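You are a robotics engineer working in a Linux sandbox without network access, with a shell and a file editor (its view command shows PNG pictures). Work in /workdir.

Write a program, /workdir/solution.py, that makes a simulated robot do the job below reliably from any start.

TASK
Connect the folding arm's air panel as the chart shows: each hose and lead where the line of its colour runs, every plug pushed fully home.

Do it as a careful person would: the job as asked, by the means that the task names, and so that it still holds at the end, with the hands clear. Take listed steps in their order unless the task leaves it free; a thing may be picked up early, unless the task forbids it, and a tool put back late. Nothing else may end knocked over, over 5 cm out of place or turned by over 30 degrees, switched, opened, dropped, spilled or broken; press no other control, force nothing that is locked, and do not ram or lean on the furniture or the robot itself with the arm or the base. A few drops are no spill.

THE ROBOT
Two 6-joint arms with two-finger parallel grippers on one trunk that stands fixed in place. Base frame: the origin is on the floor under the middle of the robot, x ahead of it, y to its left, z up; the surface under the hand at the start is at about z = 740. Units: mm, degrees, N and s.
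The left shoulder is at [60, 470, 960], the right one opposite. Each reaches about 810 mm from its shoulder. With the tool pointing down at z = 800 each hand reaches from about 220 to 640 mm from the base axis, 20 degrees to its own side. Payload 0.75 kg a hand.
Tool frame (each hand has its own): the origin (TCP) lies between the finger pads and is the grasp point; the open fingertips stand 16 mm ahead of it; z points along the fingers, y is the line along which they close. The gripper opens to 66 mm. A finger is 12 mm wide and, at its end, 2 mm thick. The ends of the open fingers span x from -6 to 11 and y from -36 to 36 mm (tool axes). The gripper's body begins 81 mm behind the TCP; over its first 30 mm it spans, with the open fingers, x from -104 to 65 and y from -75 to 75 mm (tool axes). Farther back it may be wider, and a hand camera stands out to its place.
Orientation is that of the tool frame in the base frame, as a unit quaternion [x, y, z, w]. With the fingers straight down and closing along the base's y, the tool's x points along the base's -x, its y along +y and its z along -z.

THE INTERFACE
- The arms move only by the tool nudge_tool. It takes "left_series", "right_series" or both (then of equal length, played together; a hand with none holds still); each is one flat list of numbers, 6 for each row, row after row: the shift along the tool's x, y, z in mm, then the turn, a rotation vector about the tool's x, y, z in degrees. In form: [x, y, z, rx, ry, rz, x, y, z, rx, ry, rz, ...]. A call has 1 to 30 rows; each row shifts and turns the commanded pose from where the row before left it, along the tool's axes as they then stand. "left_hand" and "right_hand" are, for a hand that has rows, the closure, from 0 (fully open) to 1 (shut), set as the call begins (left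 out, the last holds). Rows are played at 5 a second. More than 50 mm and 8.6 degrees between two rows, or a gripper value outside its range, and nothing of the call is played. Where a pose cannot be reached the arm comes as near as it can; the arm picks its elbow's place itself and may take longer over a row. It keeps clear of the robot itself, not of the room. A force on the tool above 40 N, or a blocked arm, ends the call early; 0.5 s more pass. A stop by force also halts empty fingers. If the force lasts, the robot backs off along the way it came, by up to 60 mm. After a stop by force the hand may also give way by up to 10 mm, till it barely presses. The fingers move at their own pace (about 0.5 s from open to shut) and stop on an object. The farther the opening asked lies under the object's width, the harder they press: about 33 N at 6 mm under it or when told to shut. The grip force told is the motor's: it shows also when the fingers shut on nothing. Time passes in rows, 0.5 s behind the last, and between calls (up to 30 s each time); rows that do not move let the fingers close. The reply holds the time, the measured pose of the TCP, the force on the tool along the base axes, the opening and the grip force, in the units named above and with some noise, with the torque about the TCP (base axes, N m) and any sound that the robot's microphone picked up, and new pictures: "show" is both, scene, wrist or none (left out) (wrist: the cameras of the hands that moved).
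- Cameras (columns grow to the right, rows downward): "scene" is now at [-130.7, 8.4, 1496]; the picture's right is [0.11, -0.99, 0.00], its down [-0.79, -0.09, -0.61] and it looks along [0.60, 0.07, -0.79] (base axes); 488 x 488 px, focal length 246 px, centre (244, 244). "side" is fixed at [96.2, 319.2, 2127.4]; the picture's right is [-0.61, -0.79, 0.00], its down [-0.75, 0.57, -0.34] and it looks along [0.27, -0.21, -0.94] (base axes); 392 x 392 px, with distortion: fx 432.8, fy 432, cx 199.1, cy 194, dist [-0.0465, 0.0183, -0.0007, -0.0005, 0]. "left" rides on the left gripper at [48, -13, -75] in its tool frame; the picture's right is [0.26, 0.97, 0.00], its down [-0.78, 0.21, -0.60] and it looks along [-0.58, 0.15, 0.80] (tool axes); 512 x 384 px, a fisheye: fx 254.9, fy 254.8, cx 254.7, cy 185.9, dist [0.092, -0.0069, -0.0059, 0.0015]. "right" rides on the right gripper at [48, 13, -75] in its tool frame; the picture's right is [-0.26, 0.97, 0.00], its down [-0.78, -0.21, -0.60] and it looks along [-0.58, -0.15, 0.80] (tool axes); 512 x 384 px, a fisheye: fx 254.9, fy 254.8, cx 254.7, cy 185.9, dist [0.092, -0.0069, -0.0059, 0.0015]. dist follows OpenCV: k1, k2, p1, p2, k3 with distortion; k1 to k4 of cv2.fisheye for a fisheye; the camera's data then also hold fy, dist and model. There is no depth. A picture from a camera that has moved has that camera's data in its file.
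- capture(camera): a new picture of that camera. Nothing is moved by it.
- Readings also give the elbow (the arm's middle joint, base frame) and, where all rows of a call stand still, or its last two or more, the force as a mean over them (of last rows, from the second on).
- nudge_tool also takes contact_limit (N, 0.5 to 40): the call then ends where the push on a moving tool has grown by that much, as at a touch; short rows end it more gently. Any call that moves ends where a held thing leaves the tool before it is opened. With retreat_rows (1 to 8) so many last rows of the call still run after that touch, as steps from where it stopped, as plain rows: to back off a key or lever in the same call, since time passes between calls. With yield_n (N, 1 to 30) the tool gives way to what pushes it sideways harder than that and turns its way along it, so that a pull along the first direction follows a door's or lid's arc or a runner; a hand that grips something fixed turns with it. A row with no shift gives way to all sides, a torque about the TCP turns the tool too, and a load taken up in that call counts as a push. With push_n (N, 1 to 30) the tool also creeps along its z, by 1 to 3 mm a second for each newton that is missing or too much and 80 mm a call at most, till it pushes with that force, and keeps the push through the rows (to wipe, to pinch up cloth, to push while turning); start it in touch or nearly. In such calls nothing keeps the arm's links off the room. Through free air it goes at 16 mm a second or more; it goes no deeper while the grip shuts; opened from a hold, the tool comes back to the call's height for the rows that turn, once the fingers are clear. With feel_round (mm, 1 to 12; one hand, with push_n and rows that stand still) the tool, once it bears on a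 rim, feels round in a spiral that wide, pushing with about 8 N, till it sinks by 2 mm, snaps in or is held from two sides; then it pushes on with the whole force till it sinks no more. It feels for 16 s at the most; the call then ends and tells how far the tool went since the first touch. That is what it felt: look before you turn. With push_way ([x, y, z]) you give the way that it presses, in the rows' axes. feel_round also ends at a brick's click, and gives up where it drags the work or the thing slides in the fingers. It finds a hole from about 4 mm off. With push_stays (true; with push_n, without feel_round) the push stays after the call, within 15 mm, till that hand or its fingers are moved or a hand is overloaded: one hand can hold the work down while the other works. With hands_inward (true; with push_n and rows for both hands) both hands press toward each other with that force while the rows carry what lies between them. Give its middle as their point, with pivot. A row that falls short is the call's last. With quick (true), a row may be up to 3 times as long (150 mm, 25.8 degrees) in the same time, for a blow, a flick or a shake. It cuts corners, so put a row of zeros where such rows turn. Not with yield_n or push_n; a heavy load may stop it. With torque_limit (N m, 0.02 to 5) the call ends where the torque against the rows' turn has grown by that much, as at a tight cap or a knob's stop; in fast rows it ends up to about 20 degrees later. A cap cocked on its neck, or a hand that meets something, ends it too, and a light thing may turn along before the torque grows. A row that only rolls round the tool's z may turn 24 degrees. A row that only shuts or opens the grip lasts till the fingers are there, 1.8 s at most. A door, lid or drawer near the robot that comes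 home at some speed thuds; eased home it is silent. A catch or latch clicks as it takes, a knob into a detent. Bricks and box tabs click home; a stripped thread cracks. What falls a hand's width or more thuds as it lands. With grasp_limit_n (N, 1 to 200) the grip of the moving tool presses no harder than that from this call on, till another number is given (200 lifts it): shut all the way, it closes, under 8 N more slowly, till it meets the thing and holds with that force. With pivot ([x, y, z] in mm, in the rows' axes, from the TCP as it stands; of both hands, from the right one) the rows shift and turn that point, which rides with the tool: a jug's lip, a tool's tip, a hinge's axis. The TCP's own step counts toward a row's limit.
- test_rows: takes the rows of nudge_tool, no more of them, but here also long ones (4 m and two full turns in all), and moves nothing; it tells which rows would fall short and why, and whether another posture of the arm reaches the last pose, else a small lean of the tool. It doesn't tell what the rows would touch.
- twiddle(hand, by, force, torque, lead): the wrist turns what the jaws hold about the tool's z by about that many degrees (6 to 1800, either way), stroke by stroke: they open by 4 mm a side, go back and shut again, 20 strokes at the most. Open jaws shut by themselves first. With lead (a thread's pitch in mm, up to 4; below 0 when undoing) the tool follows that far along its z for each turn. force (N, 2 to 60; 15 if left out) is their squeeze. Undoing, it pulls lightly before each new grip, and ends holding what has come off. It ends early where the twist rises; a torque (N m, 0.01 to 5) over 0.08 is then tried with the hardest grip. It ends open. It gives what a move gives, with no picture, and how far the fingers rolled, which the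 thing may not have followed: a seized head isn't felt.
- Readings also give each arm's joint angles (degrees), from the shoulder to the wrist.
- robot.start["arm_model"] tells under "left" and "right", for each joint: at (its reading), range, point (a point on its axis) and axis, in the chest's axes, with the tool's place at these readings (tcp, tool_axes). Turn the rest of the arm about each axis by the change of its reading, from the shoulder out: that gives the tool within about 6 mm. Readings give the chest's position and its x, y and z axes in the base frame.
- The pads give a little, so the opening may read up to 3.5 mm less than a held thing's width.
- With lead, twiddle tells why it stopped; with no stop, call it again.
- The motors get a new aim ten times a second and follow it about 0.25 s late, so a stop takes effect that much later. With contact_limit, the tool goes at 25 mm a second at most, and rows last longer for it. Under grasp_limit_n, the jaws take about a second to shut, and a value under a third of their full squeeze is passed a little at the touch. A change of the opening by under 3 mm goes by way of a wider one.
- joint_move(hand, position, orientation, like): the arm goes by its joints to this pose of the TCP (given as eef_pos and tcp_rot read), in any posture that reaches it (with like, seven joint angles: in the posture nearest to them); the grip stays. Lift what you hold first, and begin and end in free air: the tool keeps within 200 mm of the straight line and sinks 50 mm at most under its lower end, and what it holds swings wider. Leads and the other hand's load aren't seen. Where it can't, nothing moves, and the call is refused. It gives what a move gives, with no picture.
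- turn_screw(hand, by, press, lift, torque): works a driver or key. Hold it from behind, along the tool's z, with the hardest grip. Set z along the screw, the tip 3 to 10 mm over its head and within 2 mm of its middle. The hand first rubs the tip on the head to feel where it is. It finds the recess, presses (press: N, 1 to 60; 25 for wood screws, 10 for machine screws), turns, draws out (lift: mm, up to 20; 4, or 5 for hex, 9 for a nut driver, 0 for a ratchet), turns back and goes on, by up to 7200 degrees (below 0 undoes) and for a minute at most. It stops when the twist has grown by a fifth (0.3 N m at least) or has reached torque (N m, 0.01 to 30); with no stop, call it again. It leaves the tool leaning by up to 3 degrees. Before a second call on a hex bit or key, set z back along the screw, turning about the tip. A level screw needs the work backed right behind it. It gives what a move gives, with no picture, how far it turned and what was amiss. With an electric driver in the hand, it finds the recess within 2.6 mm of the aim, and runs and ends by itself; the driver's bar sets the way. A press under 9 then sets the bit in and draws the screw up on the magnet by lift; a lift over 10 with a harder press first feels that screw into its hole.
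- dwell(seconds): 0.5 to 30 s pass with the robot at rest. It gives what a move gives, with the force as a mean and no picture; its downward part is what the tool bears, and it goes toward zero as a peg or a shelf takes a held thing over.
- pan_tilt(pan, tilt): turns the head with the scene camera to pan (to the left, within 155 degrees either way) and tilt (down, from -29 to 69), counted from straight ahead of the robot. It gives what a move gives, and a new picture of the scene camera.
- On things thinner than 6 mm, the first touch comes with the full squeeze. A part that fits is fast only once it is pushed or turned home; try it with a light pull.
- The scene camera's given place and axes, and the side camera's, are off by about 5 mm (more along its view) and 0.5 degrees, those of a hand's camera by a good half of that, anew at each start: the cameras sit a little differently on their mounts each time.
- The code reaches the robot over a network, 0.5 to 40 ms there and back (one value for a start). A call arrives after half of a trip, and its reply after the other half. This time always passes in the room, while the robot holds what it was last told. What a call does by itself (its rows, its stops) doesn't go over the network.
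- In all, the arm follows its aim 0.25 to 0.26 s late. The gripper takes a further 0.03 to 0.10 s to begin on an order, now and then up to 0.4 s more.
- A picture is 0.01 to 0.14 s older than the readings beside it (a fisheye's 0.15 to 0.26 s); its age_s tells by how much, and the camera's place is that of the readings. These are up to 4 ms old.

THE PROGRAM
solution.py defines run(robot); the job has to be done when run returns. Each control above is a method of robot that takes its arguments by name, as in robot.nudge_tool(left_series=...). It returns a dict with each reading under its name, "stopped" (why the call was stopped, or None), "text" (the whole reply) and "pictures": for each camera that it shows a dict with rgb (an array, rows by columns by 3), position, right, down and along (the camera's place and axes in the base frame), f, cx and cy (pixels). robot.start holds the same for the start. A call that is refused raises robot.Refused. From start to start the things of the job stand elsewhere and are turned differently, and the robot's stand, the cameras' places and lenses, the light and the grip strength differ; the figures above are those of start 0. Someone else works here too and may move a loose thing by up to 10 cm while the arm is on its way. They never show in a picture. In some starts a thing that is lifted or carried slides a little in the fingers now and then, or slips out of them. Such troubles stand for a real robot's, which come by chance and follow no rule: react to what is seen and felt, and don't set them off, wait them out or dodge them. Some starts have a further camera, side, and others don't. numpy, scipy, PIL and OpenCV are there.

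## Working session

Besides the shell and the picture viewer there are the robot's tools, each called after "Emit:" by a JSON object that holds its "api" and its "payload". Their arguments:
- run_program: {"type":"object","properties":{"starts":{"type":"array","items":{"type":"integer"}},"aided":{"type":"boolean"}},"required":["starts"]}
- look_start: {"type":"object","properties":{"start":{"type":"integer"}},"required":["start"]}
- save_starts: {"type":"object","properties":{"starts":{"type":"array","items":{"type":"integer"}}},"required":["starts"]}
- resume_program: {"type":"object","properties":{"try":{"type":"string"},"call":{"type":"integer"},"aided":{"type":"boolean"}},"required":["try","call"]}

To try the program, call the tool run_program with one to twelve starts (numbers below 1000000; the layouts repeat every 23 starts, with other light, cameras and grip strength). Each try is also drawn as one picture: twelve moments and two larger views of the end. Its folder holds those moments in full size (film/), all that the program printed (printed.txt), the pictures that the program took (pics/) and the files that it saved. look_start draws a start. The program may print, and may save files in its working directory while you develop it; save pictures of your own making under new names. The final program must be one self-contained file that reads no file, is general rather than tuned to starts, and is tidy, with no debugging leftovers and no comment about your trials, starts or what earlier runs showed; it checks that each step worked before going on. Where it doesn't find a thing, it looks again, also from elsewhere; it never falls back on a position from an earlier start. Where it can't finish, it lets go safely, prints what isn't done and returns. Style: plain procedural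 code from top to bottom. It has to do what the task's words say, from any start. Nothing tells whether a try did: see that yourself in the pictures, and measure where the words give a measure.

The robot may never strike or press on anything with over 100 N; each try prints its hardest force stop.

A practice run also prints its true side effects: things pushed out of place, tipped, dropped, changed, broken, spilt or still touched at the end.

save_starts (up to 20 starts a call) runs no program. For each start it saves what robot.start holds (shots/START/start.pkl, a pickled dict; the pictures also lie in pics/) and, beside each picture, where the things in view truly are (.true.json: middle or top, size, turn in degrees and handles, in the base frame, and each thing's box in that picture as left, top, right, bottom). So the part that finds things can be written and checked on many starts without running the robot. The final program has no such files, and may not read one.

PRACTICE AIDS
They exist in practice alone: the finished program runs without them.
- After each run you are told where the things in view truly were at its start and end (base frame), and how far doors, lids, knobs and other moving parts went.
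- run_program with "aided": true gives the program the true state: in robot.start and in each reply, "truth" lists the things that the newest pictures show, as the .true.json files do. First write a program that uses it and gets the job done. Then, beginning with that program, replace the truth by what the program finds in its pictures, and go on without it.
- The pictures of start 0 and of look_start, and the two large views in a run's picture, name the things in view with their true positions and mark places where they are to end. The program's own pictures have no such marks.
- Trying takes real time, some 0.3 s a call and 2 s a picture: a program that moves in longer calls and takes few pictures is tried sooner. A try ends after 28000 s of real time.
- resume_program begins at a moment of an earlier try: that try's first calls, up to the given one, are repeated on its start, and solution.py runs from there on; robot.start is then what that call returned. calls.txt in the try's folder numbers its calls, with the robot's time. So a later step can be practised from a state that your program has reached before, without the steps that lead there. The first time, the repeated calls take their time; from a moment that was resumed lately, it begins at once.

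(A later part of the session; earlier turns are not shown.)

```bash
cd /workdir; cat src/80_handle.py src/90_job.py
```

```text
# ---------------------------------------------------------------- handling

ABOVE_PLUGS, HANGING = 870.0, 1000.0
# Where a socket's hole is felt for, from where it is seen: along the hand's heading and across it.
SEEKING = [(-0.7, 0), (-2.7, 0), (1.3, 0), (-0.7, 2.2), (-0.7, -2.2), (-5, 0), (3.5, 0)]


def holds(job, side, colour):
    return -3.5 < opening(job, side) - 2 * KIND[colour]["radius"] < 1.5


def between_fingers(job, side, plug):
    held = seen_from(*tool(job, side), plug)
    axis = unit(held["axis"] * [1, 0, 1])
    return dict(held, face=middle_of(held) * [1, 0, 1] + BARREL / 2 * axis, axis=axis)


def refit_held(job, side, view, held):
    """The pose of a plug in the fingers, as the picture shows it."""
    (place, axes), colour = tool(job, side), held["colour"]
    view = dict(view, position=(view["position"] - place) @ axes, axes=axes.T @ view["axes"])
    rough = refit_plug(view, held, turn("y", grip_angle(held)), np.array([3, 2, 8]), np.array([3, 3, 1]))
    middle, fits = middle_of(rough), []
    for start in turn("y", np.arange(-18, 19, 6)) @ rough["axis"]:
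        fits.append(fit_plug(view, colour, middle + BARREL / 2 * start, start,
                             lambda face, axis: np.r_[(axis - start) / 0.08, (face - BARREL / 2 * axis - middle) / 3]))
    best = max(fits, key=lambda fit: fit["share"] - 0.006 * abs(grip_angle(fit) - grip_angle(held)))
    axis = unit(best["axis"] * [1, 0, 1])
    say("  held", inhand(best), "s%.2f" % best["share"], "o%.1f" % opening(job, side), talpha(job, side, colour))
    if best["share"] < 0.35:
        return dict(held, share=best["share"])
    return dict(best, axis=axis, face=best["face"] + KIND[colour]["pin"] * (best["axis"] - axis))


def let_go(job, side, width, back=25):
    """Open the fingers, draw them back along their length and go up."""
    grip(job, side, width)
    place, axes = tool(job, side)
    slide(job, side, place - back * axes[:, 2] + 10 * UP, axes, step=12)
    lift(job, side, 55)


def take(job, side, held):
    """Shut the fingers on a plug that lies between them and lift it. Gives its pose in the hand, or None."""
    colour = held["colour"]
    grip(job, side, 0, grasp_limit_n=200)
    if holds(job, side, colour):
        lift(job, side, 50)
        if holds(job, side, colour):
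            return refit_held(job, side, look(job, side), held)
    say("  missed", opening(job, side), tplugs(job["robot"], colour))
    let_go(job, side, 2 * (KIND[colour]["radius"] + GAP))
    return None


def hover(job, side, plug, style):
    """Bring the open hand over a plug. Gives the plug as it is seen from there, or None."""
    use_arm(job, side)
    place, axes = grip_pose(plug, style)
    job[side]["width"] = 56
    if travel(job, side, inverse(side, place + HOVER * way_up(axes), axes), ABOVE_CABLES - 60):
        return None
    view, possible = look(job, side), loose_places(job, plug["colour"])
    near = find_plugs(view, plug["colour"],
                      lambda points, eye: possible(points, eye) & (length(points - middle_of(plug)) < 28))
    plug = refit_loose(view, (near + [plug])[0])
    say(" near", shown([plug] * bool(near or merit(view, plug) > 1)), tplugs(job["robot"], plug["colour"]))
    return grounded(plug, view["position"]) if near or merit(view, plug) > 1 else None


def pick(job, side, plug, style):
    """From above a plug, grip it and lift it. Gives its pose in the hand, or None."""
    job[side]["width"] = grip_width(plug["colour"], style)
    place, axes = grip_pose(plug, style)
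    settle(job, side, place + 22 * way_up(axes), axes, 2.5)
    view = look(job, side)
    plug = refit_plug(view, plug, own_axes(plug["axis"]), np.array([6, 6, 4]), np.array([1, 6, 12]))
    plug = grounded(plug, view["position"])
    say(" over", shown([plug]))
    if plug["share"] < 0.3:
        lift(job, side, HOVER)
        return None
    place, axes = grip_pose(plug, style)
    slide(job, side, place + 6 * way_up(axes), axes, learn=True)
    slide(job, side, place, axes, step=4, push=4 * lies_low(plug))
    bear_down(job, side, min(job["reading"][side + "_contact_force"][2], 3))
    say(" down", (tool(job, side)[0] - place) @ own_axes(plug["axis"]), force(job, side))
    return take(job, side, between_fingers(job, side, plug))


def set_down(job, side, held, there):
    """Bring a held plug down on the table. Tells whether it is still held."""
    axes = grip_pose(there, lying_grip(held))[1]
    place = middle_of(there) - axes @ middle_of(held)
    stop = travel(job, side, inverse(side, place + 50 * UP, axes), ABOVE_PLUGS - 20)
    if not stop and holds(job, side, held["colour"]):
        slide(job, side, place + 8 * UP, axes, learn=True)
        slide(job, side, place, axes, step=4, push=3)
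    say(" set down", tool(job, side)[0] - place, force(job, side), tplugs(job["robot"], held["colour"]))
    return not stop and holds(job, side, held["colour"])


def flat_in_fingers(job, side, held):
    """The pose of a held plug that has sunk flat on the table."""
    plug = carried_by(*tool(job, side), held)
    return dict(plug, face=plug["face"] * LEVEL + middle_of(plug)[2] * UP, axis=unit(plug["axis"] * LEVEL))


def lean_over(job, side, held, socket):
    """Let a plug on the table turn in the loosened fingers while they lean over, and lift it again. If that isn't
    enough for the socket, it is gripped anew. Gives its pose in the hand, or None."""
    grip(job, side, 0, grasp_limit_n=2)
    plug = flat_in_fingers(job, side, held)
    leans = np.linspace(lying_grip(held)[2], LEANED[2], 7)[1:]
    follow(job, side, [inverse(side, *grip_pose(plug, (0, 0, lean))) for lean in leans], push=3)
    view = look(job, side)
    held = max((refit_held(job, side, view, guess) for guess in (between_fingers(job, side, plug), held)),
               key=lambda fit: fit["share"])
    if holds(job, side, held["colour"]) and best_heading(job, side, held, socket)[0] > AWKWARD:
        plug = flat_in_fingers(job, side, held)
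        job[side]["width"] = 2 * KIND[held["colour"]]["radius"] + 3
        slide(job, side, *grip_pose(plug, LEANED), push=3)
        say(" caged", force(job, side))
        held = between_fingers(job, side, plug)
    return take(job, side, held)


def socket_as_seen(job, view, socket, otherwise):
    """Where a socket lies for the arm that took a picture, whatever error that arm has left."""
    free = [name for name in SOCKETS if name not in job["plugged"]]
    better, rings = locate(view, job["panel"], free, (3, 3, 1.5, 0.7, 0.7, 0.7))
    from_camera = (socket_place(job["panel"], socket) - better["position"]) @ better["axes"]
    place = view["position"] + view["axes"] @ from_camera
    say("  socket", place - socket_place(job["panel"], socket), len(rings), socket in rings)
    return place if socket in rings or len(rings) >= 3 else otherwise


def press(job, side, rim=np.inf):
    """Push a plug harder and harder till it snaps home, unless the tool stays above a rim. Tells whether it snapped."""
    for force in (9, 13, 16, 19, 22, 25, 28):
        stop = bear_down(job, side, force)
        say("   push", force, "%.1f" % (tool(job, side)[0][2] - min(rim, 800)), job["reading"][side + "_contact_force"], job["heard"][-12:])
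        if stop or "snap" in job["heard"] or (force > 14 and tool(job, side)[0][2] > rim):
            break
    bear_down(job, side, 0)
    return "snap" in job["heard"]


def pull_out(job, side, face):
    """Pull at a plug, and twist it to and fro about its face, till it comes out. Tells whether it did."""
    popped, low = job["popped"], tool(job, side)[0][2]

    def is_out():
        return "pop" in job["heard"] or tool(job, side)[0][2] > low + 12

    stop = any(bear_down(job, side, -force) or is_out() for force in (10, 15, 16))
    q, aim, (place, axes) = joints(job, side), job[side]["aim"], tool(job, side)
    for twist in turn("z", np.array([8, -8] * 5 + [0])):
        twisted = inverse(side, face + twist @ (place - face), twist @ axes)
        stop = stop or send(job, side, [aim + twisted - q]) or is_out()
    say("   pulled", "%.1f" % (tool(job, side)[0][2] - low), job["reading"][side + "_contact_force"], job["heard"][-12:])
    job["popped"] = popped
    return is_out()


def push_home(job, side, held, target, heading):
    """Lower an upright plug on to a place and press it in. Tells whether it snapped."""
    pin = KIND[held["colour"]]["pin"]
    place, axes = upright_pose(held, target + pin * UP, heading)
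    job["heard"] = ""
    for height in (10, 6, 3, 3, 3, 3):
        slide(job, side, place + height * UP, axes, learn=True)
        if height == 3 and length((tool(job, side)[0] - place) * LEVEL) < 1.1:
            break
    say("  dab", (tool(job, side)[0] - place) @ turn("z", heading))
    if not slide(job, side, place - 2 * UP, axes, step=3):
        press(job, side, place[2] - 0.35 * pin)
    return "snap" in job["heard"]


def open_place(job, socket, distance):
    """A place on the free side of a socket; it changes a little with each plug that was trailed there."""
    heading = OPEN_SIDE[socket][0] + (0.0, 20.0, -20.0)[job["trailed"].count(socket) % 3]
    return (socket_place(job["panel"], socket) + distance * direction(heading)) * LEVEL


def trail(job, side, held, socket):
    """Lift a first plug till its cable hangs free, and lay the other end down on the socket's open side."""
    place = open_place(job, socket, 230)
    job["hints"][held["colour"]] = open_place(job, socket, 170)
    job["trailed"].append(socket)
    headings = np.arange(-180.0, 180.0, 6.0)
    high, low = (inverse(side, *upright_pose(held, place + z * UP, headings)) for z in (HANGING, ABOVE_PLUGS + 10))
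    best = np.argmin(strain(high).clip(0, 99) + strain(low).clip(0, 99) + ((headings - OPEN_SIDE[socket][1]) / 20)**2)
    say(" trail", place, headings[best], strain(high[best]), strain(low[best]))
    stop = travel(job, side, high[best], HANGING)
    job["reading"] = job["robot"].dwell(seconds=1.5)
    return stop or slide(job, side, *forward(side, low[best]), step=22)


def plug_in(job, side, held, socket):
    """Carry a held plug to a socket and push it home. Gives whether it is home and its last pose in the hand."""
    colour, target = held["colour"], socket_place(job["panel"], socket)
    pin = KIND[colour]["pin"]
    cost, heading = best_heading(job, side, held, socket)
    say(" plug in", socket, side, "cost %.1f" % cost, heading)
    if not np.isfinite(cost):
        return False, held
    stop = None if anchors(job, colour) else trail(job, side, held, socket)
    stop = stop or travel(job, side, inverse(side, *upright_pose(held, target + (pin + 42) * UP, heading)), ABOVE_PLUGS)
    for tries, off in enumerate([None] + SEEKING):
        if stop or not holds(job, side, colour):
            break
        view = look(job, side)
        held, target = refit_held(job, side, view, held), socket_as_seen(job, view, socket, target)
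        if (tries > 1 and held["share"] < 0.35) or not np.isfinite(best_heading(job, side, held, socket)[0]):
            break
        if off and push_home(job, side, held, target + turn("z", heading)[:, :2] @ off, heading):
            let_go(job, side, 2 * KIND[colour]["radius"] + 12, 120)
            return True, held
        if off:
            lift(job, side, max(target[2] + pin + 6 - carried_by(*tool(job, side), held)["face"][2], 0))
        slide(job, side, *upright_pose(held, target + (pin + 15) * UP, heading), learn=True)
    lift(job, side, 50)
    return False, held


def grip_standing(job, colour, socket):
    """Grip the plug that may stand in a socket, and note whether there is one. Gives the arm and the plug's pose in
    its hand, which is None if it wasn't gripped."""
    held, face = usual_hold(colour, 45), socket_place(job["panel"], socket)
    without = dict(job, plugged=job["plugged"].keys() - {socket})
    cost, heading, side = min(best_heading(without, side, held, socket) + (side,) for side in SIGN)
    say(" STANDING", colour, socket, side, heading, "%.1f" % cost, tplugs(job["robot"], colour))
    place, axes = upright_pose(held, face + 3 * UP, heading)
    use_arm(job, side)
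    job[side]["width"] = width = 2 * (KIND[colour]["radius"] + GAP)
    if not np.isfinite(cost) or travel(job, side, inverse(side, place - 90 * axes[:, 2] + 20 * UP, axes), ABOVE_CABLES):
        return side, None
    if not shows_bare(job, look(job, side), socket):
        slide(job, side, place - 25 * axes[:, 2], axes, learn=True)
        settle(job, side, place, axes, 2)
        grip(job, side, 0, grasp_limit_n=200)
        say("  gripped", opening(job, side), force(job, side))
        if holds(job, side, colour):
            job["plugged"].setdefault(socket, False)
            job["heard"] = ""
            return side, between_fingers(job, side, {"colour": colour, "face": face, "axis": -UP})
    job["plugged"].pop(socket, None)
    let_go(job, side, width, 90)
    return side, None


# ---------------------------------------------------------------- the job

def new_job(robot):
    """All that is known as the work goes on. "plugged" tells for each filled socket whether its plug snapped."""
    job = {"robot": robot, "reading": robot.start, "plugged": {}, "hints": {}, "failures": [], "trailed": [],
           "heard": "", "popped": False, "chart": [(200, 500, -150, 450, 1010, 0.45)],
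           "cables": {colour: np.zeros(TABLE.shape[:2]) for colour in WIRING if colour != "black"}}
    for side in SIGN:
        job[side] = {"aim": read_joints(robot.start, side), "sure": False, "width": 66, "learnt": np.zeros((2, 6)),
                     "offset": np.zeros(6), "mount": np.zeros(6), "table": np.array([190.0, 175.0, 150.0])}
    return job


def survey_table(job):
    """Note where the chart stands and where the cables and their plugs lie."""
    places = ((210, 0), (110, -170), (-90, -130), (-130, 140), (-70, 400), (110, 440), (210, 290))
    views = [look_down(job, on_panel(job["panel"], back, left, TABLE_Z)) for back, left in places]
    say("cal", job["panel"], *[job[side][k] for side in SIGN for k in ("offset", "mount")])
    measure_chart(job, [view for view in (views[0], views[-1]) if view])
    for colour in WIRING:
        plugs = [plug for view in views if view for plug in find_plugs(view, colour, loose_places(job, colour))]
        if plugs:
            job["hints"][colour] = np.median([middle_of(plug) for plug in plugs], axis=0)
        say("table", shown(plugs))


def bends_wrong(plug, other, socket):
    """Whether a first plug, rolled upright, would have the other on the side away from its socket's open side."""
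    open_side, heading = OPEN_SIDE[socket]
    return np.cross(plug["axis"], other["face"] - plug["face"])[2] * (open_side - heading) > 0


def next_move(job, colour):
    """The plan for the loose plug of a colour that is best taken next, or None."""
    free = [name for name in WIRING[colour] if name not in job["plugged"]]
    plans = []
    for looks, plugs in enumerate(search(job, colour, job["hints"].get(colour, socket_place(job["panel"], free[0])))):
        known = [plan["plug"] for plan in plans]
        plans += [plan_for(job, plug, free[0]) for plug in plugs[:2]
                  if all(length(middle_of(plug) - middle_of(other)) > 25 for other in known)]
        able = [plan for plan in plans if plan["cost"] < 60]
        if able and (len(plans) >= len(free) or looks >= 2):
            return min(able, key=lambda plan: plan["cost"] + 14 * (len(free) - 1) * any(
                bends_wrong(plan["plug"], other["plug"], free[0]) for other in plans))
    return None


def fetch(job, plan):
    """Pick up a plug, planning anew if it looks different from near by. Gives the plan and the held plug or None."""
    for alike in (0.9, 0.7):
        say("PLAN", shown([plan["plug"]]), plan["socket"], "%.1f" % plan["cost"], plan["side"], plan["style"], plan["way"], plan["via"] and shown([plan["via"]]), "t", job["reading"]["t"])
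        plug = hover(job, plan["side"], plan["plug"], plan["style"])
        if plug is None:
            break
        able = np.isfinite(grip_cost(job, plan["side"], some(plug, None), plan["style"])[0])
        if able and plug["axis"] @ plan["plug"]["axis"] > alike:
            return plan, pick(job, plan["side"], plug, plan["style"])
        anew = plan_for(job, plug, plan["socket"])
        if not np.isfinite(anew["cost"]):
            break
        plan = anew
    return plan, None


def press_in(job, colour, socket):
    """Press home a plug that may have been left standing in a socket."""
    side, held = grip_standing(job, colour, socket)
    if held:
        job["plugged"][socket] |= press(job, side)
        let_go(job, side, 2 * KIND[colour]["radius"] + 12, 120)


def lay_down(job, side, held, there):
    job["hints"][held["colour"]] = middle_of(there)
    set_down(job, side, held, there)
    let_go(job, side, 40)


def deliver(job, side, held, socket, near):
    """Plug in a held plug, or else lay it down on the table near a place."""
    home, held = plug_in(job, side, held, socket)
    if home:
        job["plugged"][socket] = True
    elif holds(job, side, held["colour"]):
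        lay_down(job, side, held, resting_place(job, side, held, near))
    else:
        press_in(job, held["colour"], socket)


def make_move(job, plan):
    """Take a plug and bring it on as planned."""
    plan, held = fetch(job, plan)
    side, plug, socket, via = plan["side"], plan["plug"], plan["socket"], plan["via"]
    job["hints"][plug["colour"]] = middle_of(plug)
    if held and plan["way"] == "leave":
        held = lay_down(job, side, held, via)
    elif held and (via or best_heading(job, side, held, socket)[0] > plan["cost"] + AWKWARD):
        via = via or resting_place(job, side, held, plug)
        job["hints"][plug["colour"]] = middle_of(via)
        held = set_down(job, side, held, via) and lean_over(job, side, held, socket)
    if held:
        deliver(job, side, held, socket, plug)
    if socket not in job["plugged"]:
        job["failures"].append((middle_of(plug), side, plan["style"]))


def redo(job, colour, socket):
    """Pull out a plug and put it in again. A cable's only plug is trailed anew, which moves its other end."""
    side, held = grip_standing(job, colour, socket)
    if held and pull_out(job, side, socket_place(job["panel"], socket)):
        say("REDO", colour, socket, job["heard"][-20:], opening(job, side))
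        del job["plugged"][socket]
        lift(job, side, 50)
        near = {"colour": colour, "face": open_place(job, socket, 170), "axis": direction(0.0)}
        deliver(job, side, held, socket, near)
    elif held:
        job["plugged"][socket] |= press(job, side)
        let_go(job, side, 2 * KIND[colour]["radius"] + 12, 120)


def connect(job, colour):
    """Plug in both ends of one cable. Where the second can't be had, or fails time and again, the first is redone."""
    for again in range(3):
        if again and len(anchors(job, colour)) == 1:
            redo(job, colour, *job["plugged"].keys() & WIRING[colour])
        for _ in range(5):
            plan = len(anchors(job, colour)) < 2 and next_move(job, colour)
            if not plan:
                break
            make_move(job, plan)


def check_panel(job):
    """Look at the sockets from both sides for missing plugs, and see to those that never snapped. If a plug was heard
    to pop out and none is missing, press them all in."""
    views = [look_down(job, on_panel(job["panel"], 60, left)) for left in (40, 240)]
    bare = [name for name in job["plugged"] if any(view and shows_bare(job, view, name) for view in views)]
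    say("CHECK", set(bare), job["popped"], [name for name in job["plugged"] if not job["plugged"][name]])
    in_doubt = job["popped"] and not bare
    job.update(plugged={name: snapped for name, snapped in job["plugged"].items() if name not in bare}, popped=False)
    for colour, sockets in WIRING.items():
        for socket in sockets:
            if socket in job["plugged"] and (in_doubt or not job["plugged"][socket]):
                press_in(job, colour, socket)
            if socket in job["plugged"] and not job["plugged"][socket]:
                redo(job, colour, socket)


def missing(job):
    return [f"the {colour} plug in {name}" for colour, sockets in WIRING.items() for name in sockets
            if not job["plugged"].get(name)]


def run(robot):
    job = new_job(robot)
    if not find_panel(job):
        print("Not done: the panel wasn't found, so nothing is connected.")
        return
    survey_table(job)
    for _ in range(2):
        for colour in WIRING:
            connect(job, colour)
        check_panel(job)
        if not missing(job):
            break
    for side in SIGN:
        park(job, side)
    print("Not done: " + ", ".join(missing(job)) + "." if missing(job) else "All ten plugs are home.")
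```

```bash
cd /workdir; cat src/10_motion.py src/70_plan.py
```

```text
"""Connect the folding arm's air panel: both plugs of five hoses and leads, each pushed home in its socket.

The hands' cameras first measure the panel and, by its sockets, the errors of the arms. Each plug is then gripped
aslant, rolled upright and pushed into its socket. A plug that no arm can take that way is first laid down anew.
"""
import cv2
import numpy as np
from scipy import ndimage
from scipy.optimize import least_squares
from scipy.spatial.transform import Rotation

# The lines of the chart, in an order of work in which no plug stands in the hand's way.
WIRING = {"yellow": ("SW", "HOME"), "green": ("B", "UP"), "red": ("DOWN", "A"), "black": ("COIL", "ARM"),
          "blue": ("OUT", "P")}
# For each socket, the heading toward free table, and that of a hand from which a cable bends that way.
OPEN_SIDE = {"SW": (82, 10), "HOME": (-100, -10), "B": (160, 100), "UP": (90, 10), "DOWN": (105, 10), "A": (170, 100),
             "COIL": (-100, -10), "ARM": (-90, -10), "OUT": (125, 10), "P": (170, 100)}
UP = np.array([0.0, 0.0, 1.0])
LEVEL = np.array([1.0, 1.0, 0.0])
TABLE_Z = 740.0


# ---------------------------------------------------------------- geometry

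def length(v):
    return np.linalg.norm(v, axis=-1)


def unit(v):
    return v / (length(v)[..., None] + 1e-12)


def turn(axis, degrees):
    i, j = {"x": (1, 2), "y": (2, 0), "z": (0, 1)}[axis]
    angle = np.radians(degrees)
    matrix = np.zeros(np.shape(angle) + (3, 3)) + np.eye(3)
    matrix[..., i, i] = matrix[..., j, j] = np.cos(angle)
    matrix[..., j, i], matrix[..., i, j] = np.sin(angle), -np.sin(angle)
    return matrix


def spin(vector):
    return Rotation.from_rotvec(vector, degrees=True).as_matrix()


def spin_of(matrix):
    return Rotation.from_matrix(matrix).as_rotvec(degrees=True)


def bearing(v):
    return np.degrees(np.arctan2(v[..., 1], v[..., 0]))


def rise_of(v):
    return np.degrees(np.arctan2(v[..., 2], length(v[..., :2])))


def direction(heading, rise=0.0):
    return (turn("z", heading) @ turn("y", -rise))[..., 0]


def leaning(heading, lean):
    """Tool axes for fingers that point down and lean toward a heading, with the camera below them."""
    return turn("z", heading) @ turn("y", 180 - lean)


def lattice(*ticks):
    return [a.ravel() for a in np.meshgrid(*ticks, indexing="ij")]


# ---------------------------------------------------------------- arms

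SIGN = {"left": -1, "right": 1}
UPPER_ARM, FOREARM, HAND = np.array([59.55, 0.0, 300.0]), 300.0, 199.7
TOOL_AT_ZERO = turn("y", 90)
# What is used of each joint's range: clear of the stops, of the stretched elbow and of the straight wrist.
JOINT_RANGE = np.array([[-120, -90, 28, -168, 14, -168], [120, 65, 165, 168, 119, 168]])
PARKED = np.array([0.0, -15.0, 118.0, 0.0, 77.0, 0.0])
LEARNING = np.array([0.4, 0.7, 0.6, 0.3, 0.4, 0.3])
# N m for each degree by which a joint lags behind its aim.
STIFFNESS = np.array([3.0, 4.0, 5.0, 1.3, 3.0, 0.8])


def shoulder(side):
    return np.array([60.0, -470.0 * SIGN[side], 960.0])


def forward(side, q):
    waist, tilt, elbow, roll, pitch, twist = np.moveaxis(q, -1, 0)
    upper = turn("z", SIGN[side] * waist) @ turn("y", tilt)
    fore = upper @ turn("y", elbow - 90)
    axes = fore @ turn("x", SIGN[side] * roll) @ turn("y", pitch) @ turn("x", SIGN[side] * twist) @ TOOL_AT_ZERO
    return shoulder(side) + upper @ UPPER_ARM + FOREARM * fore[..., 0] + HAND * axes[..., 2], axes


def inverse(side, place, axes):
    """Joint angles for tool poses. Out of reach, the arm comes out stretched."""
    wrist = place - HAND * axes[..., 2] - shoulder(side)
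    upper = length(UPPER_ARM)
    span = np.clip(length(wrist), 50, upper + FOREARM - 0.01)
    upper_rise = rise_of(wrist) + np.degrees(np.arccos((upper**2 + span**2 - FOREARM**2) / (2 * upper * span)))
    fore_rise = rise_of(wrist) - np.degrees(np.arccos((FOREARM**2 + span**2 - upper**2) / (2 * FOREARM * span)))
    tilt = rise_of(UPPER_ARM) - upper_rise
    m = turn("y", fore_rise) @ turn("z", -bearing(wrist)) @ axes @ TOOL_AT_ZERO.T
    roll = np.degrees(np.arctan2(m[..., 1, 0], -m[..., 2, 0]))
    pitch = np.degrees(np.arccos(np.clip(m[..., 0, 0], -1, 1)))
    twist = np.degrees(np.arctan2(m[..., 0, 1], m[..., 0, 2]))
    s = SIGN[side]
    return np.stack([s * bearing(wrist), tilt, 90 - fore_rise - tilt, s * roll, pitch, s * twist], -1)


def strain(q):
    """How awkward postures are: near 0 in the middle of the joints' ranges, infinite outside them."""
    margin = np.minimum(q - JOINT_RANGE[0], JOINT_RANGE[1] - q)
    return np.where(margin.min(-1) > 0, 3 * np.exp(-np.abs(margin) / 10).sum(-1), np.inf)


def slopes_of(side, q):
    """How far the tool goes for a degree of each joint."""
    return (forward(side, q + 0.01 * np.eye(6))[0] - forward(side, q)[0]) / 0.01


def nudged(side, q, place, count=6):
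    """The posture near q that brings the tool to a place close by, with only its first joints."""
    slopes = slopes_of(side, q)[:count]
    change = slopes @ np.linalg.solve(slopes.T @ slopes + 2 * np.eye(3), place - forward(side, q)[0])
    return q + np.pad(change, (0, 6 - count))


def read_joints(reading, side):
    """The joint readings, sharpened by the finer reading of the tool's place."""
    return nudged(side, np.delete(reading[side + "_joint angles"], 2), np.array(reading[side + "_eef_pos"]))


def joints(job, side):
    """The true joint angles: the readings with the offsets that the calibration found."""
    return read_joints(job["reading"], side) + job[side]["offset"]


def tool(job, side):
    return forward(side, joints(job, side))


def opening(job, side):
    return job["reading"][side + "_opening"]


def play(job, side, rows, **options):
    """Play rows on one hand. Gives the reason of a stop, or None."""
    arm = job[side]
    order = {side + "_series": np.ravel(rows).tolist(), side + "_hand": float(1 - arm["width"] / 66)}
    try:
        reading = job["reading"] = job["robot"].nudge_tool(**order, **options)
    except job["robot"].Refused:
        stop = "refused"
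    else:
        job["heard"] += str(reading.get("heard", ""))
        job["popped"] |= "pop" in str(reading.get("heard", ""))
        stop = reading["stopped"] or next((name for name in reading if "out of reach" in name), None)
    if stop:
        arm.update(aim=read_joints(job["reading"], side), sure=False)
    return stop


def send(job, side, aims, still=1):
    """Play aims for the joint readings as rows of the tool."""
    postures = [job[side]["aim"]]
    for aim in aims + aims[-1:] * still:
        (p0, r0), (p1, r1) = forward(side, postures[-1]), forward(side, aim)
        parts = int(max(length(p1 - p0) / 42, length(spin_of(r0.T @ r1)) / 7.6,
                        np.abs(aim - postures[-1]).max() / 8)) + 1
        postures += list(np.linspace(postures[-1], aim, parts + 1)[1:])
    places, axes = forward(side, np.array(postures))
    rows = [np.r_[(places[k + 1] - places[k]) @ axes[k], spin_of(axes[k].T @ axes[k + 1])]
            for k in range(len(postures) - 1)]
    for first in range(0, len(rows), 30):
        job[side]["aim"] = postures[:first + 31][-1]
        stop = play(job, side, rows[first:first + 30])
        if stop:
            return stop
    return None


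def leads(job, side, q):
    """How far the aim must lie from a posture to overcome weight and friction: for falling and for growing angles."""
    place, axes = forward(side, q)
    reach = length((place - HAND * axes[:, 2] - shoulder(side)) * LEVEL)
    return job[side]["learnt"] + [[-0.17, -0.75 - reach / 330, -0.8, -0.3, -0.4, -0.3],
                                  [0.17, -0.2, 0.1, 0.3, 0.1, 0.3]]


def follow(job, side, path, learn=False, push=0):
    """Move through postures. With learn, the leads are corrected by what is missing at the end. With push, the soft
    joints are then wound up so that the tool bears straight down with so many newtons."""
    arm = job[side]
    last = joints(job, side)
    lead = np.clip(arm["aim"] + arm["offset"] - last, *leads(job, side, last))
    way, aims = np.zeros(6), []
    for q in path:
        moving = np.abs(q - last) > 0.04
        way, last = np.where(moving, np.sign(q - last), way), np.where(moving, q, last)
        aims.append(q + np.select([way < 0, way > 0], leads(job, side, q), lead) - arm["offset"])
    if push:
        aims.append(aims[-1] - push * np.degrees(slopes_of(side, last)[:, 2]) / 1000 / STIFFNESS)
    stop = send(job, side, aims)
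    if learn and not stop:
        short = np.clip(path[-1] - joints(job, side), -0.6, 0.6)
        arm["learnt"] = np.clip(arm["learnt"] + LEARNING * short * [way < 0, way > 0], -0.9, 0.9)
    return stop


def bear_down(job, side, force):
    """Wind up the soft joints by what the motors lack to press straight down with so many newtons."""
    lacking = force * UP - job["reading"][side + "_contact_force"]
    wind = np.degrees(slopes_of(side, joints(job, side)) @ lacking) / 1000 / STIFFNESS
    return send(job, side, [job[side]["aim"] - wind])


def slide(job, side, place, axes, step=16, **options):
    """Move the tool along a straight line."""
    q, (p0, r0) = joints(job, side), tool(job, side)
    swing = spin_of(r0.T @ axes)
    count = int(max(length(place - p0) / step, length(swing) / 6)) + 1
    shares = np.linspace(0, 1, count + 1)[1:, None]
    path = inverse(side, p0 + shares * (place - p0), r0 @ spin(shares * swing))
    if np.abs(np.diff(np.vstack([q, path]), axis=0)).max() > 40:
        return "out of reach"
    return follow(job, side, list(path), **options)


def settle(job, side, place, axes, within):
    """Bring the tool to a pose in free air, correcting it till it is so near."""
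    for _ in range(3):
        stop = slide(job, side, place, axes, learn=True)
        if stop or length(tool(job, side)[0] - place) < within:
            break
    say_if(length(tool(job, side)[0] - place) > within, "  settle", tool(job, side)[0] - place)
    return stop


def lift(job, side, height):
    place, axes = tool(job, side)
    return slide(job, side, place + height * UP, axes, step=22)


def grip(job, side, width, **options):
    """Set the fingers' opening. A finger that sticks on the table stops the call, and is free after that."""
    job[side]["width"] = width
    for _ in range(4):
        if not play(job, side, np.zeros((3, 6)), **options):
            return


def take_aim(job, side, q):
    """Go to a posture in free air by the joints, after which the arm's aim is known exactly. Tells whether it could."""
    aim = q - job[side]["offset"] + leads(job, side, q).mean(0)
    place, axes = forward(side, aim)
    try:
        job["reading"] = job["robot"].joint_move(hand=side, position=place.tolist(), like=np.insert(aim, 2, 0).tolist(),
                                                 orientation=Rotation.from_matrix(axes).as_quat().tolist())
    except job["robot"].Refused:
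        return False
    job[side].update(aim=aim, sure=not job["reading"]["stopped"])
    return True


# ---------------------------------------------------------------- planning
# A grip is (about, bank, lean): the fingers lean toward the pin (about 0) or the cable (about 180) with the camera
# on top, and are banked about the plug's axis. Fingers that stand askew turn the plug their way as they shut.
# Only a plug held at a good lean toward its pin can be plugged in.

HOVER, GAP = 70.0, 8.0
LEANS = (45, 37, 29, 22, 5, -10)
GRIPS = [(about, bank, lean) for about in (0, 20, -20, 38, -38, 180, 145, -145) for bank in (0, 12, -12, 22, -22)
         for lean in LEANS if abs(bank) < 20 or about % 180 == 0]
LEANED = (0, 0, 47)
# The corner of the fingers that is lowest when they hold a plug upright.
FINGERTIP = np.array([11.0, 0, 16])
# The cost of plugging in above which a better grip is worth the trouble.
AWKWARD = 7.0


def way_up(axes):
    """The steepest direction in which open fingers come clear of what lies between them."""
    return unit(UP - axes[..., 2, 1:2] * axes[..., 1])


def grip_pose(plug, style):
    """The tool's pose for a grip: so far back that the face stands out, and so high that both fingers fit."""
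    about, bank, lean = style
    axis, radius = plug["axis"], KIND[plug["colour"]]["radius"]
    axes = own_axes(axis) @ turn("x", bank) @ leaning(about, lean) @ turn("z", 180)
    place = middle_of(plug) - 4.5 * (abs(about) < 90) * axis - (16 - radius) * axes[..., 2]
    return place + (radius + GAP) * np.sin(np.radians(abs(bank))) * way_up(axes), axes


def grip_width(colour, style):
    skew = np.radians(style[0])
    return 2 * (KIND[colour]["radius"] / abs(np.cos(skew)) + GAP) + 14 * abs(np.tan(skew))


def grip_cost(job, side, plugs, style):
    """What speaks against gripping plugs, given by arrays of poses, in a style."""
    about, bank, lean = style
    awkward = 8 * np.sin(np.radians(about))**2 + (bank / 6)**2 + 1.5 * (lean < 0)
    return trouble(job, side, *grip_pose(plugs, style), grip_width(plugs["colour"], style)) + awkward


def winding(side, q, plugs, style):
    """What speaks against carrying a plug from a posture to places: a wrist that turns far winds up the cable."""
    change = inverse(side, *grip_pose(plugs, style)) - q
    return ((change[..., 3] + change[..., 5]) / 150)**4


def some(plugs, which):
    return dict(plugs, face=plugs["face"][which], axis=plugs["axis"][which])


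def seen_from(place, axes, plug):
    return dict(plug, face=(plug["face"] - place) @ axes, axis=plug["axis"] @ axes)


def carried_by(place, axes, held):
    return dict(held, face=place + axes @ held["face"], axis=axes @ held["axis"])


def lies_low(plug):
    """Whether the fingers may go down on the table or the panel's plate beside a plug."""
    return middle_of(plug)[2] < TABLE_Z + KIND[plug["colour"]]["radius"] + 6


def grip_angle(held):
    """The angle between a held plug and the fingers."""
    return np.degrees(np.arctan2(held["axis"][0], held["axis"][2]))


def lying_grip(held):
    """The grip in which a held plug lies flat, as nearly as the table lets the hand lean."""
    angle = grip_angle(held)
    return (0, 0, min(90 - angle, LEANED[2])) if angle > 0 else (180, 0, min(-90 - angle, LEANED[2]))


def upright_pose(held, face, heading):
    """Tool poses that stand a held plug upright with its face at a place."""
    axes = leaning(heading, grip_angle(held))
    return face - axes @ held["face"], axes


def anchors(job, colour):
    """The places of the sockets in which a cable is fast."""
    return [socket_place(job["panel"], name) for name in WIRING[colour] if name in job["plugged"]]


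def best_heading(job, side, held, socket):
    """The cost and the heading of the best way to put a held plug into a socket. The hand keeps out of the cable's
    loop, and brings a first plug so that the cable bends toward the socket's open side."""
    headings, angle = np.arange(-180.0, 180.0, 4.0), grip_angle(held)
    target, fast = socket_place(job["panel"], socket), anchors(job, held["colour"])
    cost = trouble(job, side, *upright_pose(held, target, headings), 2 * KIND[held["colour"]]["radius"] + 10)
    for anchor in fast:
        cost += 3 * (direction(headings) @ unit(target - anchor)).clip(0)**6
    best = np.argmin(cost + ((headings / 60)**2 if fast else ((headings - OPEN_SIDE[socket][1]) / 20)**2))
    fit = 15 < angle < 77 and (held["face"] - FINGERTIP) @ held["axis"] > 0
    return cost[best] + (((angle - 45) / 14)**2 if fit else np.inf), headings[best]


def usual_hold(colour, lean):
    """The pose in the hand of a plug that was gripped at a lean."""
    sample = {"colour": colour, "face": np.zeros(3), "axis": direction(0.0)}
    return seen_from(*grip_pose(sample, (0, 0, lean)), sample)


def free_places(job, plug):
    """Poses on the table that a plug's cable lets it take, the cost of each, and how far each turns the plug
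    from pointing away from its anchor."""
    colour = plug["colour"]
    anchor = (anchors(job, colour) + [plug["face"] - 150 * plug["axis"]])[0]
    x, y, heading = lattice(np.arange(250, 680, 20), np.arange(-460, 461, 20), np.arange(0, 360, 15))
    middles, axes = np.stack([x, y, TABLE_Z + KIND[colour]["radius"] + 0 * x], -1), direction(heading)
    away = (middles - anchor) * LEVEL
    turned = np.degrees(np.arccos(np.clip(np.sum(unit(away) * axes, -1), -1, 1)))
    cable = length(away) + turned / 2 - np.clip(length((middle_of(plug) - anchor) * LEVEL), 170, 210)
    fit = np.nonzero(cable < 90)[0]
    room = np.min([distance_to(job["panel"], [PLATE] + job["chart"], middles[fit] + k * axes[fit])
                   for k in (-45, 0, 25)], axis=0)
    fit, room = fit[room > 15], room[room > 15]
    others = sum(marks for name, marks in job["cables"].items() if name != colour)
    crowd = ndimage.gaussian_filter(np.float32(others), 4)[tuple(np.int32((middles[fit] - TABLE[0, 0])[:, :2].T / 5))]
    cost = (4 * np.exp(-(room - 15) / 15) + np.exp(cable[fit] / 35) + 60 * crowd
            + length(middles[fit] - middle_of(plug)) / 120)
    return some({"colour": colour, "face": middles + BARREL / 2 * axes, "axis": axes}, fit), cost, turned[fit]


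def plan_for(job, plug, socket):
    """The cheapest plan for a plug: the arm, its grip and the way. That is straight to the socket, by a place where
    the fingers lean over, or to a place where the plug is left for another grip."""
    takings = {(side, style): grip_cost(job, side, some(plug, None), style)[0] for side in SIGN for style in GRIPS}
    for place, side, style in job["failures"]:
        takings[side, style] += 7 * (length(place - middle_of(plug)) < 20)
    endings = {(side, lean): best_heading(job, side, usual_hold(plug["colour"], lean), socket)[0]
               for side in SIGN for lean in LEANS}
    plans = [(cost + endings[side, style[2]], side, style, "straight", None)
             for (side, style), cost in takings.items() if abs(style[0]) < 90]
    if min(plans)[0] > AWKWARD:
        places, costs, turned = free_places(job, plug)
        natural, retaking = turned < 20, np.full(len(costs), np.inf)
        retaking[natural] = np.min([endings[side, 37] + grip_cost(job, side, some(places, natural), (0, 0, lean))
                                    for side in SIGN for lean in (22, 5)], axis=0)
        leaving = costs + 2 * retaking + 16 + 30 * (length(middle_of(places) - middle_of(plug)) < 60)
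        for side in SIGN:
            ending = min(endings[side, 29], endings[side, 37] + 2, endings[side, 45] + 3)
            leaning_over = costs + grip_cost(job, side, places, LEANED) + ending + turned / 90 + 3
            for way, about, totals in (("lean", 0, leaning_over), ("leave", 0, leaving), ("leave", 180, leaving)):
                best = np.argsort(totals)[:200]
                for lean in LEANS * (len(best) > 0):
                    taking, style = min((takings[side, style], style) for style in GRIPS
                                        if style[2] == lean and (abs(style[0]) < 90) == (about == 0))
                    start, there = inverse(side, *grip_pose(plug, style)), (some(places, best), (about, 0, lean))
                    cost = totals[best] + grip_cost(job, side, *there) + winding(side, start, *there)
                    plans.append((cost.min() + taking, side, style, way, some(places, best[cost.argmin()])))
    cheapest = min(plans, key=lambda plan: plan[0])
    return dict(zip(("cost", "side", "style", "way", "via"), cheapest), plug=plug, socket=socket)


def resting_place(job, side, held, near):
    """A free place on the table, near another, at which the hand can lay down a plug and lean over."""
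    places, costs, turned = free_places(job, near)
    costs += grip_cost(job, side, places, lying_grip(held)).clip(0, 900)
    costs += turned / 30 + winding(side, joints(job, side), places, lying_grip(held))
    costs += grip_cost(job, side, places, LEANED).clip(0, 30) * (grip_angle(held) > 0)
    return some(places, costs.argmin())
```

```bash
cd /workdir; ls runs/027_start118; head -c 1500 runs/027_start118/calls.txt; grep -n -i -E "pop|snap|limit" runs/027_start118/calls.txt | cut -c1-220 | head -50; cat runs/027_start118/printed.txt | head; cat dev/rec.py
```

```text
calls.txt
film
film.png
pics
printed.txt
solution.py
1 1.2 s joint_move
2 3.0 s joint_move
3 4.2 s pan_tilt
4 5.8 s joint_move
5 5.8 s capture
6 8.1 s joint_move
7 8.1 s capture
8 11.7 s joint_move
9 11.7 s capture
10 15.2 s joint_move
11 15.2 s capture
12 17.2 s joint_move
13 17.2 s capture
14 21.3 s joint_move
15 21.3 s capture
16 24.5 s joint_move
17 26.5 s joint_move
18 26.5 s capture
19 28.8 s joint_move
20 28.8 s capture
21 32.2 s joint_move
22 32.2 s capture
23 35.8 s joint_move
24 35.8 s capture
25 37.7 s joint_move
26 37.7 s capture
27 42.1 s joint_move
28 42.1 s capture
29 45.4 s joint_move
30 49.2 s nudge_tool
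31 49.2 s capture
32 51.8 s nudge_tool
33 51.8 s capture
34 54.4 s nudge_tool
35 54.4 s capture
36 57.0 s nudge_tool
37 57.7 s joint_move
38 61.5 s nudge_tool
39 61.5 s capture
40 64.3 s nudge_tool
41 64.3 s capture
42 66.7 s nudge_tool
43 66.7 s capture
44 69.1 s nudge_tool
45 69.1 s capture
46 82.2 s nudge_tool
47 82.2 s capture
48 84.8 s nudge_tool
49 84.8 s capture
50 87.3 s nudge_tool
51 87.3 s capture
52 93.4 s nudge_tool
53 93.4 s capture
54 95.1 s nudge_tool
55 95.1 s capture
56 96.1 s nudge_tool
57 97.4 s nudge_tool
58 98.3 s nudge_tool
59 99.7 s nudge_tool
60 101.0 s nudge_tool
61 101.0 s capture
62 105.3 s nudge_tool
63 107.3 s dwell
64 109.5 s nudge_tool
65 112.0 s nudge_tool
66 112.0 s capture
67 113.9 s nudge_tool
68 113.9 s capture
69 115.2 s nudge_tool
70 116.1 s nudge_tool
71 117.0 s nudge_tool
72 118.2 s nudge_tool
73 119.1 s nudge_tool
74 120.0 s nudge_tool
75 120.9 s nudge_tool
76 121.9 s nuAll ten plugs are home.


import pickle, time, copy, glob, traceback
np.set_printoptions(precision=1, suppress=True, linewidth=200)
LOG=[]; STATES={}; JOB=[None]; SAID=None
def snap():
    if JOB[0] is not None:
        j={k:v for k,v in JOB[0].items() if k not in ('robot','reading','sightings','cables')}
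        STATES[len(LOG)-1]=dict(copy.deepcopy(j),cables={k:np.packbits(v>0) for k,v in JOB[0]['cables'].items()})
class Rec:
    def __init__(s, robot):
        s.r=robot; s.start=robot.start; s.Refused=robot.Refused; s.truth=robot.start.get('truth')
        LOG.append(('start',{},robot.start))
    def __getattr__(s,name):
        def f(**kw):
            snap()
            out=getattr(s.r,name)(**kw)
            o=dict(out)
            if o.get('pictures'): o['pictures']={c:dict(p,rgb=None,png=cv2.imencode('.png',p['rgb'])[1]) for c,p in o['pictures'].items()}
            LOG.append((name,kw,o))
            if out.get('truth'): s.truth=out['truth']
            extra=[k for k in out if k not in KNOWN and 'mean force' not in k and 'joints allow' not in k]
            if out['stopped'] or extra: note('   [%d]'%(len(LOG)-1),str(out['stopped']).split('hand):')[-1][:70],{k[-22:]:out[k] for k in extra})
            return out
        return f
KNOWN=['stops so far','stopped','text','t','chest position','chest axes','head pan, tilt','truth','pictures','taken','arm_model']+[s+k for s in ('left_','right_') for k in ('eef_pos','tcp_rot','contact_force','torque','opening','grasp_force','joint angles','elbow')]
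def save():
    snap(); pickle.dump(LOG,open('log.pkl','wb')); pickle.dump(STATES,open('states.pkl','wb'))
def unpack(s):
    s=dict(s); s['cables']={k:np.unpackbits(v)[:TABLE[...,0].size].reshape(TABLE.shape[:2]).astype(float) for k,v in s['cables'].items()}; s['sightings']=[]; s.setdefault('plugged',{k:True for k in s.get('home',())}); s.setdefault('trailed',[]); s.setdefault('popped',False); return s
def restore(job,run,call):
    S=pickle.load(open('/workdir/runs/%s/states.pkl'%run,'rb')); off=int(open('/workdir/runs/%s/calls.txt'%run).read().split('\n')[-2].split()[0])-max(S)
    job.update(unpack(S[call-off]))
    for side in SIGN: job[side].update(aim=S[call-off-1][side]['aim'],width=S[call-off-1][side]['width'])
def note(*a): print(*a,file=SAID,flush=True)
def say(*a): note(len(LOG)-1,*a)
def say_if(c,*a):
    if c: say(*a)
def tplugs(rb,col): return ' '.join('T%d,%d,%d/%d'%(*t['centre'],t['tilt']) for t in rb.truth or [] if t['name'].startswith(col) and 'plug' in t['name'])
def shown(plugs): return ' '.join('%s%.1f,%.1f,%.1f h%.0f r%.0f s%.2f'%(p['colour'][:3],*(p['face']-12*p['axis']),bearing(p['axis']),rise_of(p['axis']),p.get('share',0)) for p in plugs)
def force(job,side):
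    r=job['reading']; return 'F%s'%np.array(r.get(side+'_mean force',r[side+'_contact_force'])).round()
_run,_new_job=run,new_job
def new_job(robot):
    JOB[0]=_new_job(robot); return JOB[0]
RESUME=None
def run(robot):
    global SAID
    SAID=open('said.txt','w'); rb=Rec(robot); t0=time.time()
    try:
        if RESUME: job=new_job(rb); restore(job,*RESUME[:2]); RESUME[2](job)
        else: _run(rb)
    finally:
        save(); print('real',round(time.time()-t0),'sim',JOB[0]['reading']['t'],JOB[0]['reading'].get('stops so far'))
def inhand(h):
    p=unit(h['axis']*[1,0,1]); return 'along %.1f perp %.1f y %.1f a %.1f'%(h['face']@p,h['face']@np.cross([0,1,0],p),h['face'][1],np.degrees(np.arctan2(p[0],p[2])))
def talpha(job,side,col):
    pl,ax=tool(job,side); T=[t for t in job['robot'].truth or [] if t['name'].startswith(col) and 'plug' in t['name'] and length(np.array(t['centre'])-pl)<35]
    if not T: return ''
    t=T[0]; al=np.arange(10,150,0.5); tl=np.degrees(np.arccos(-(np.stack([np.sin(np.radians(al)),0*al,np.cos(np.radians(al))],-1)@ax.T)[:,2]))
    return 'T%d,%d,%d/%d'%(*t['centre'],t['tilt'])+(' Ta%.0f'%al[np.abs(tl-t['tilt']).argmin()] if t['tilt']>30 else '')
```

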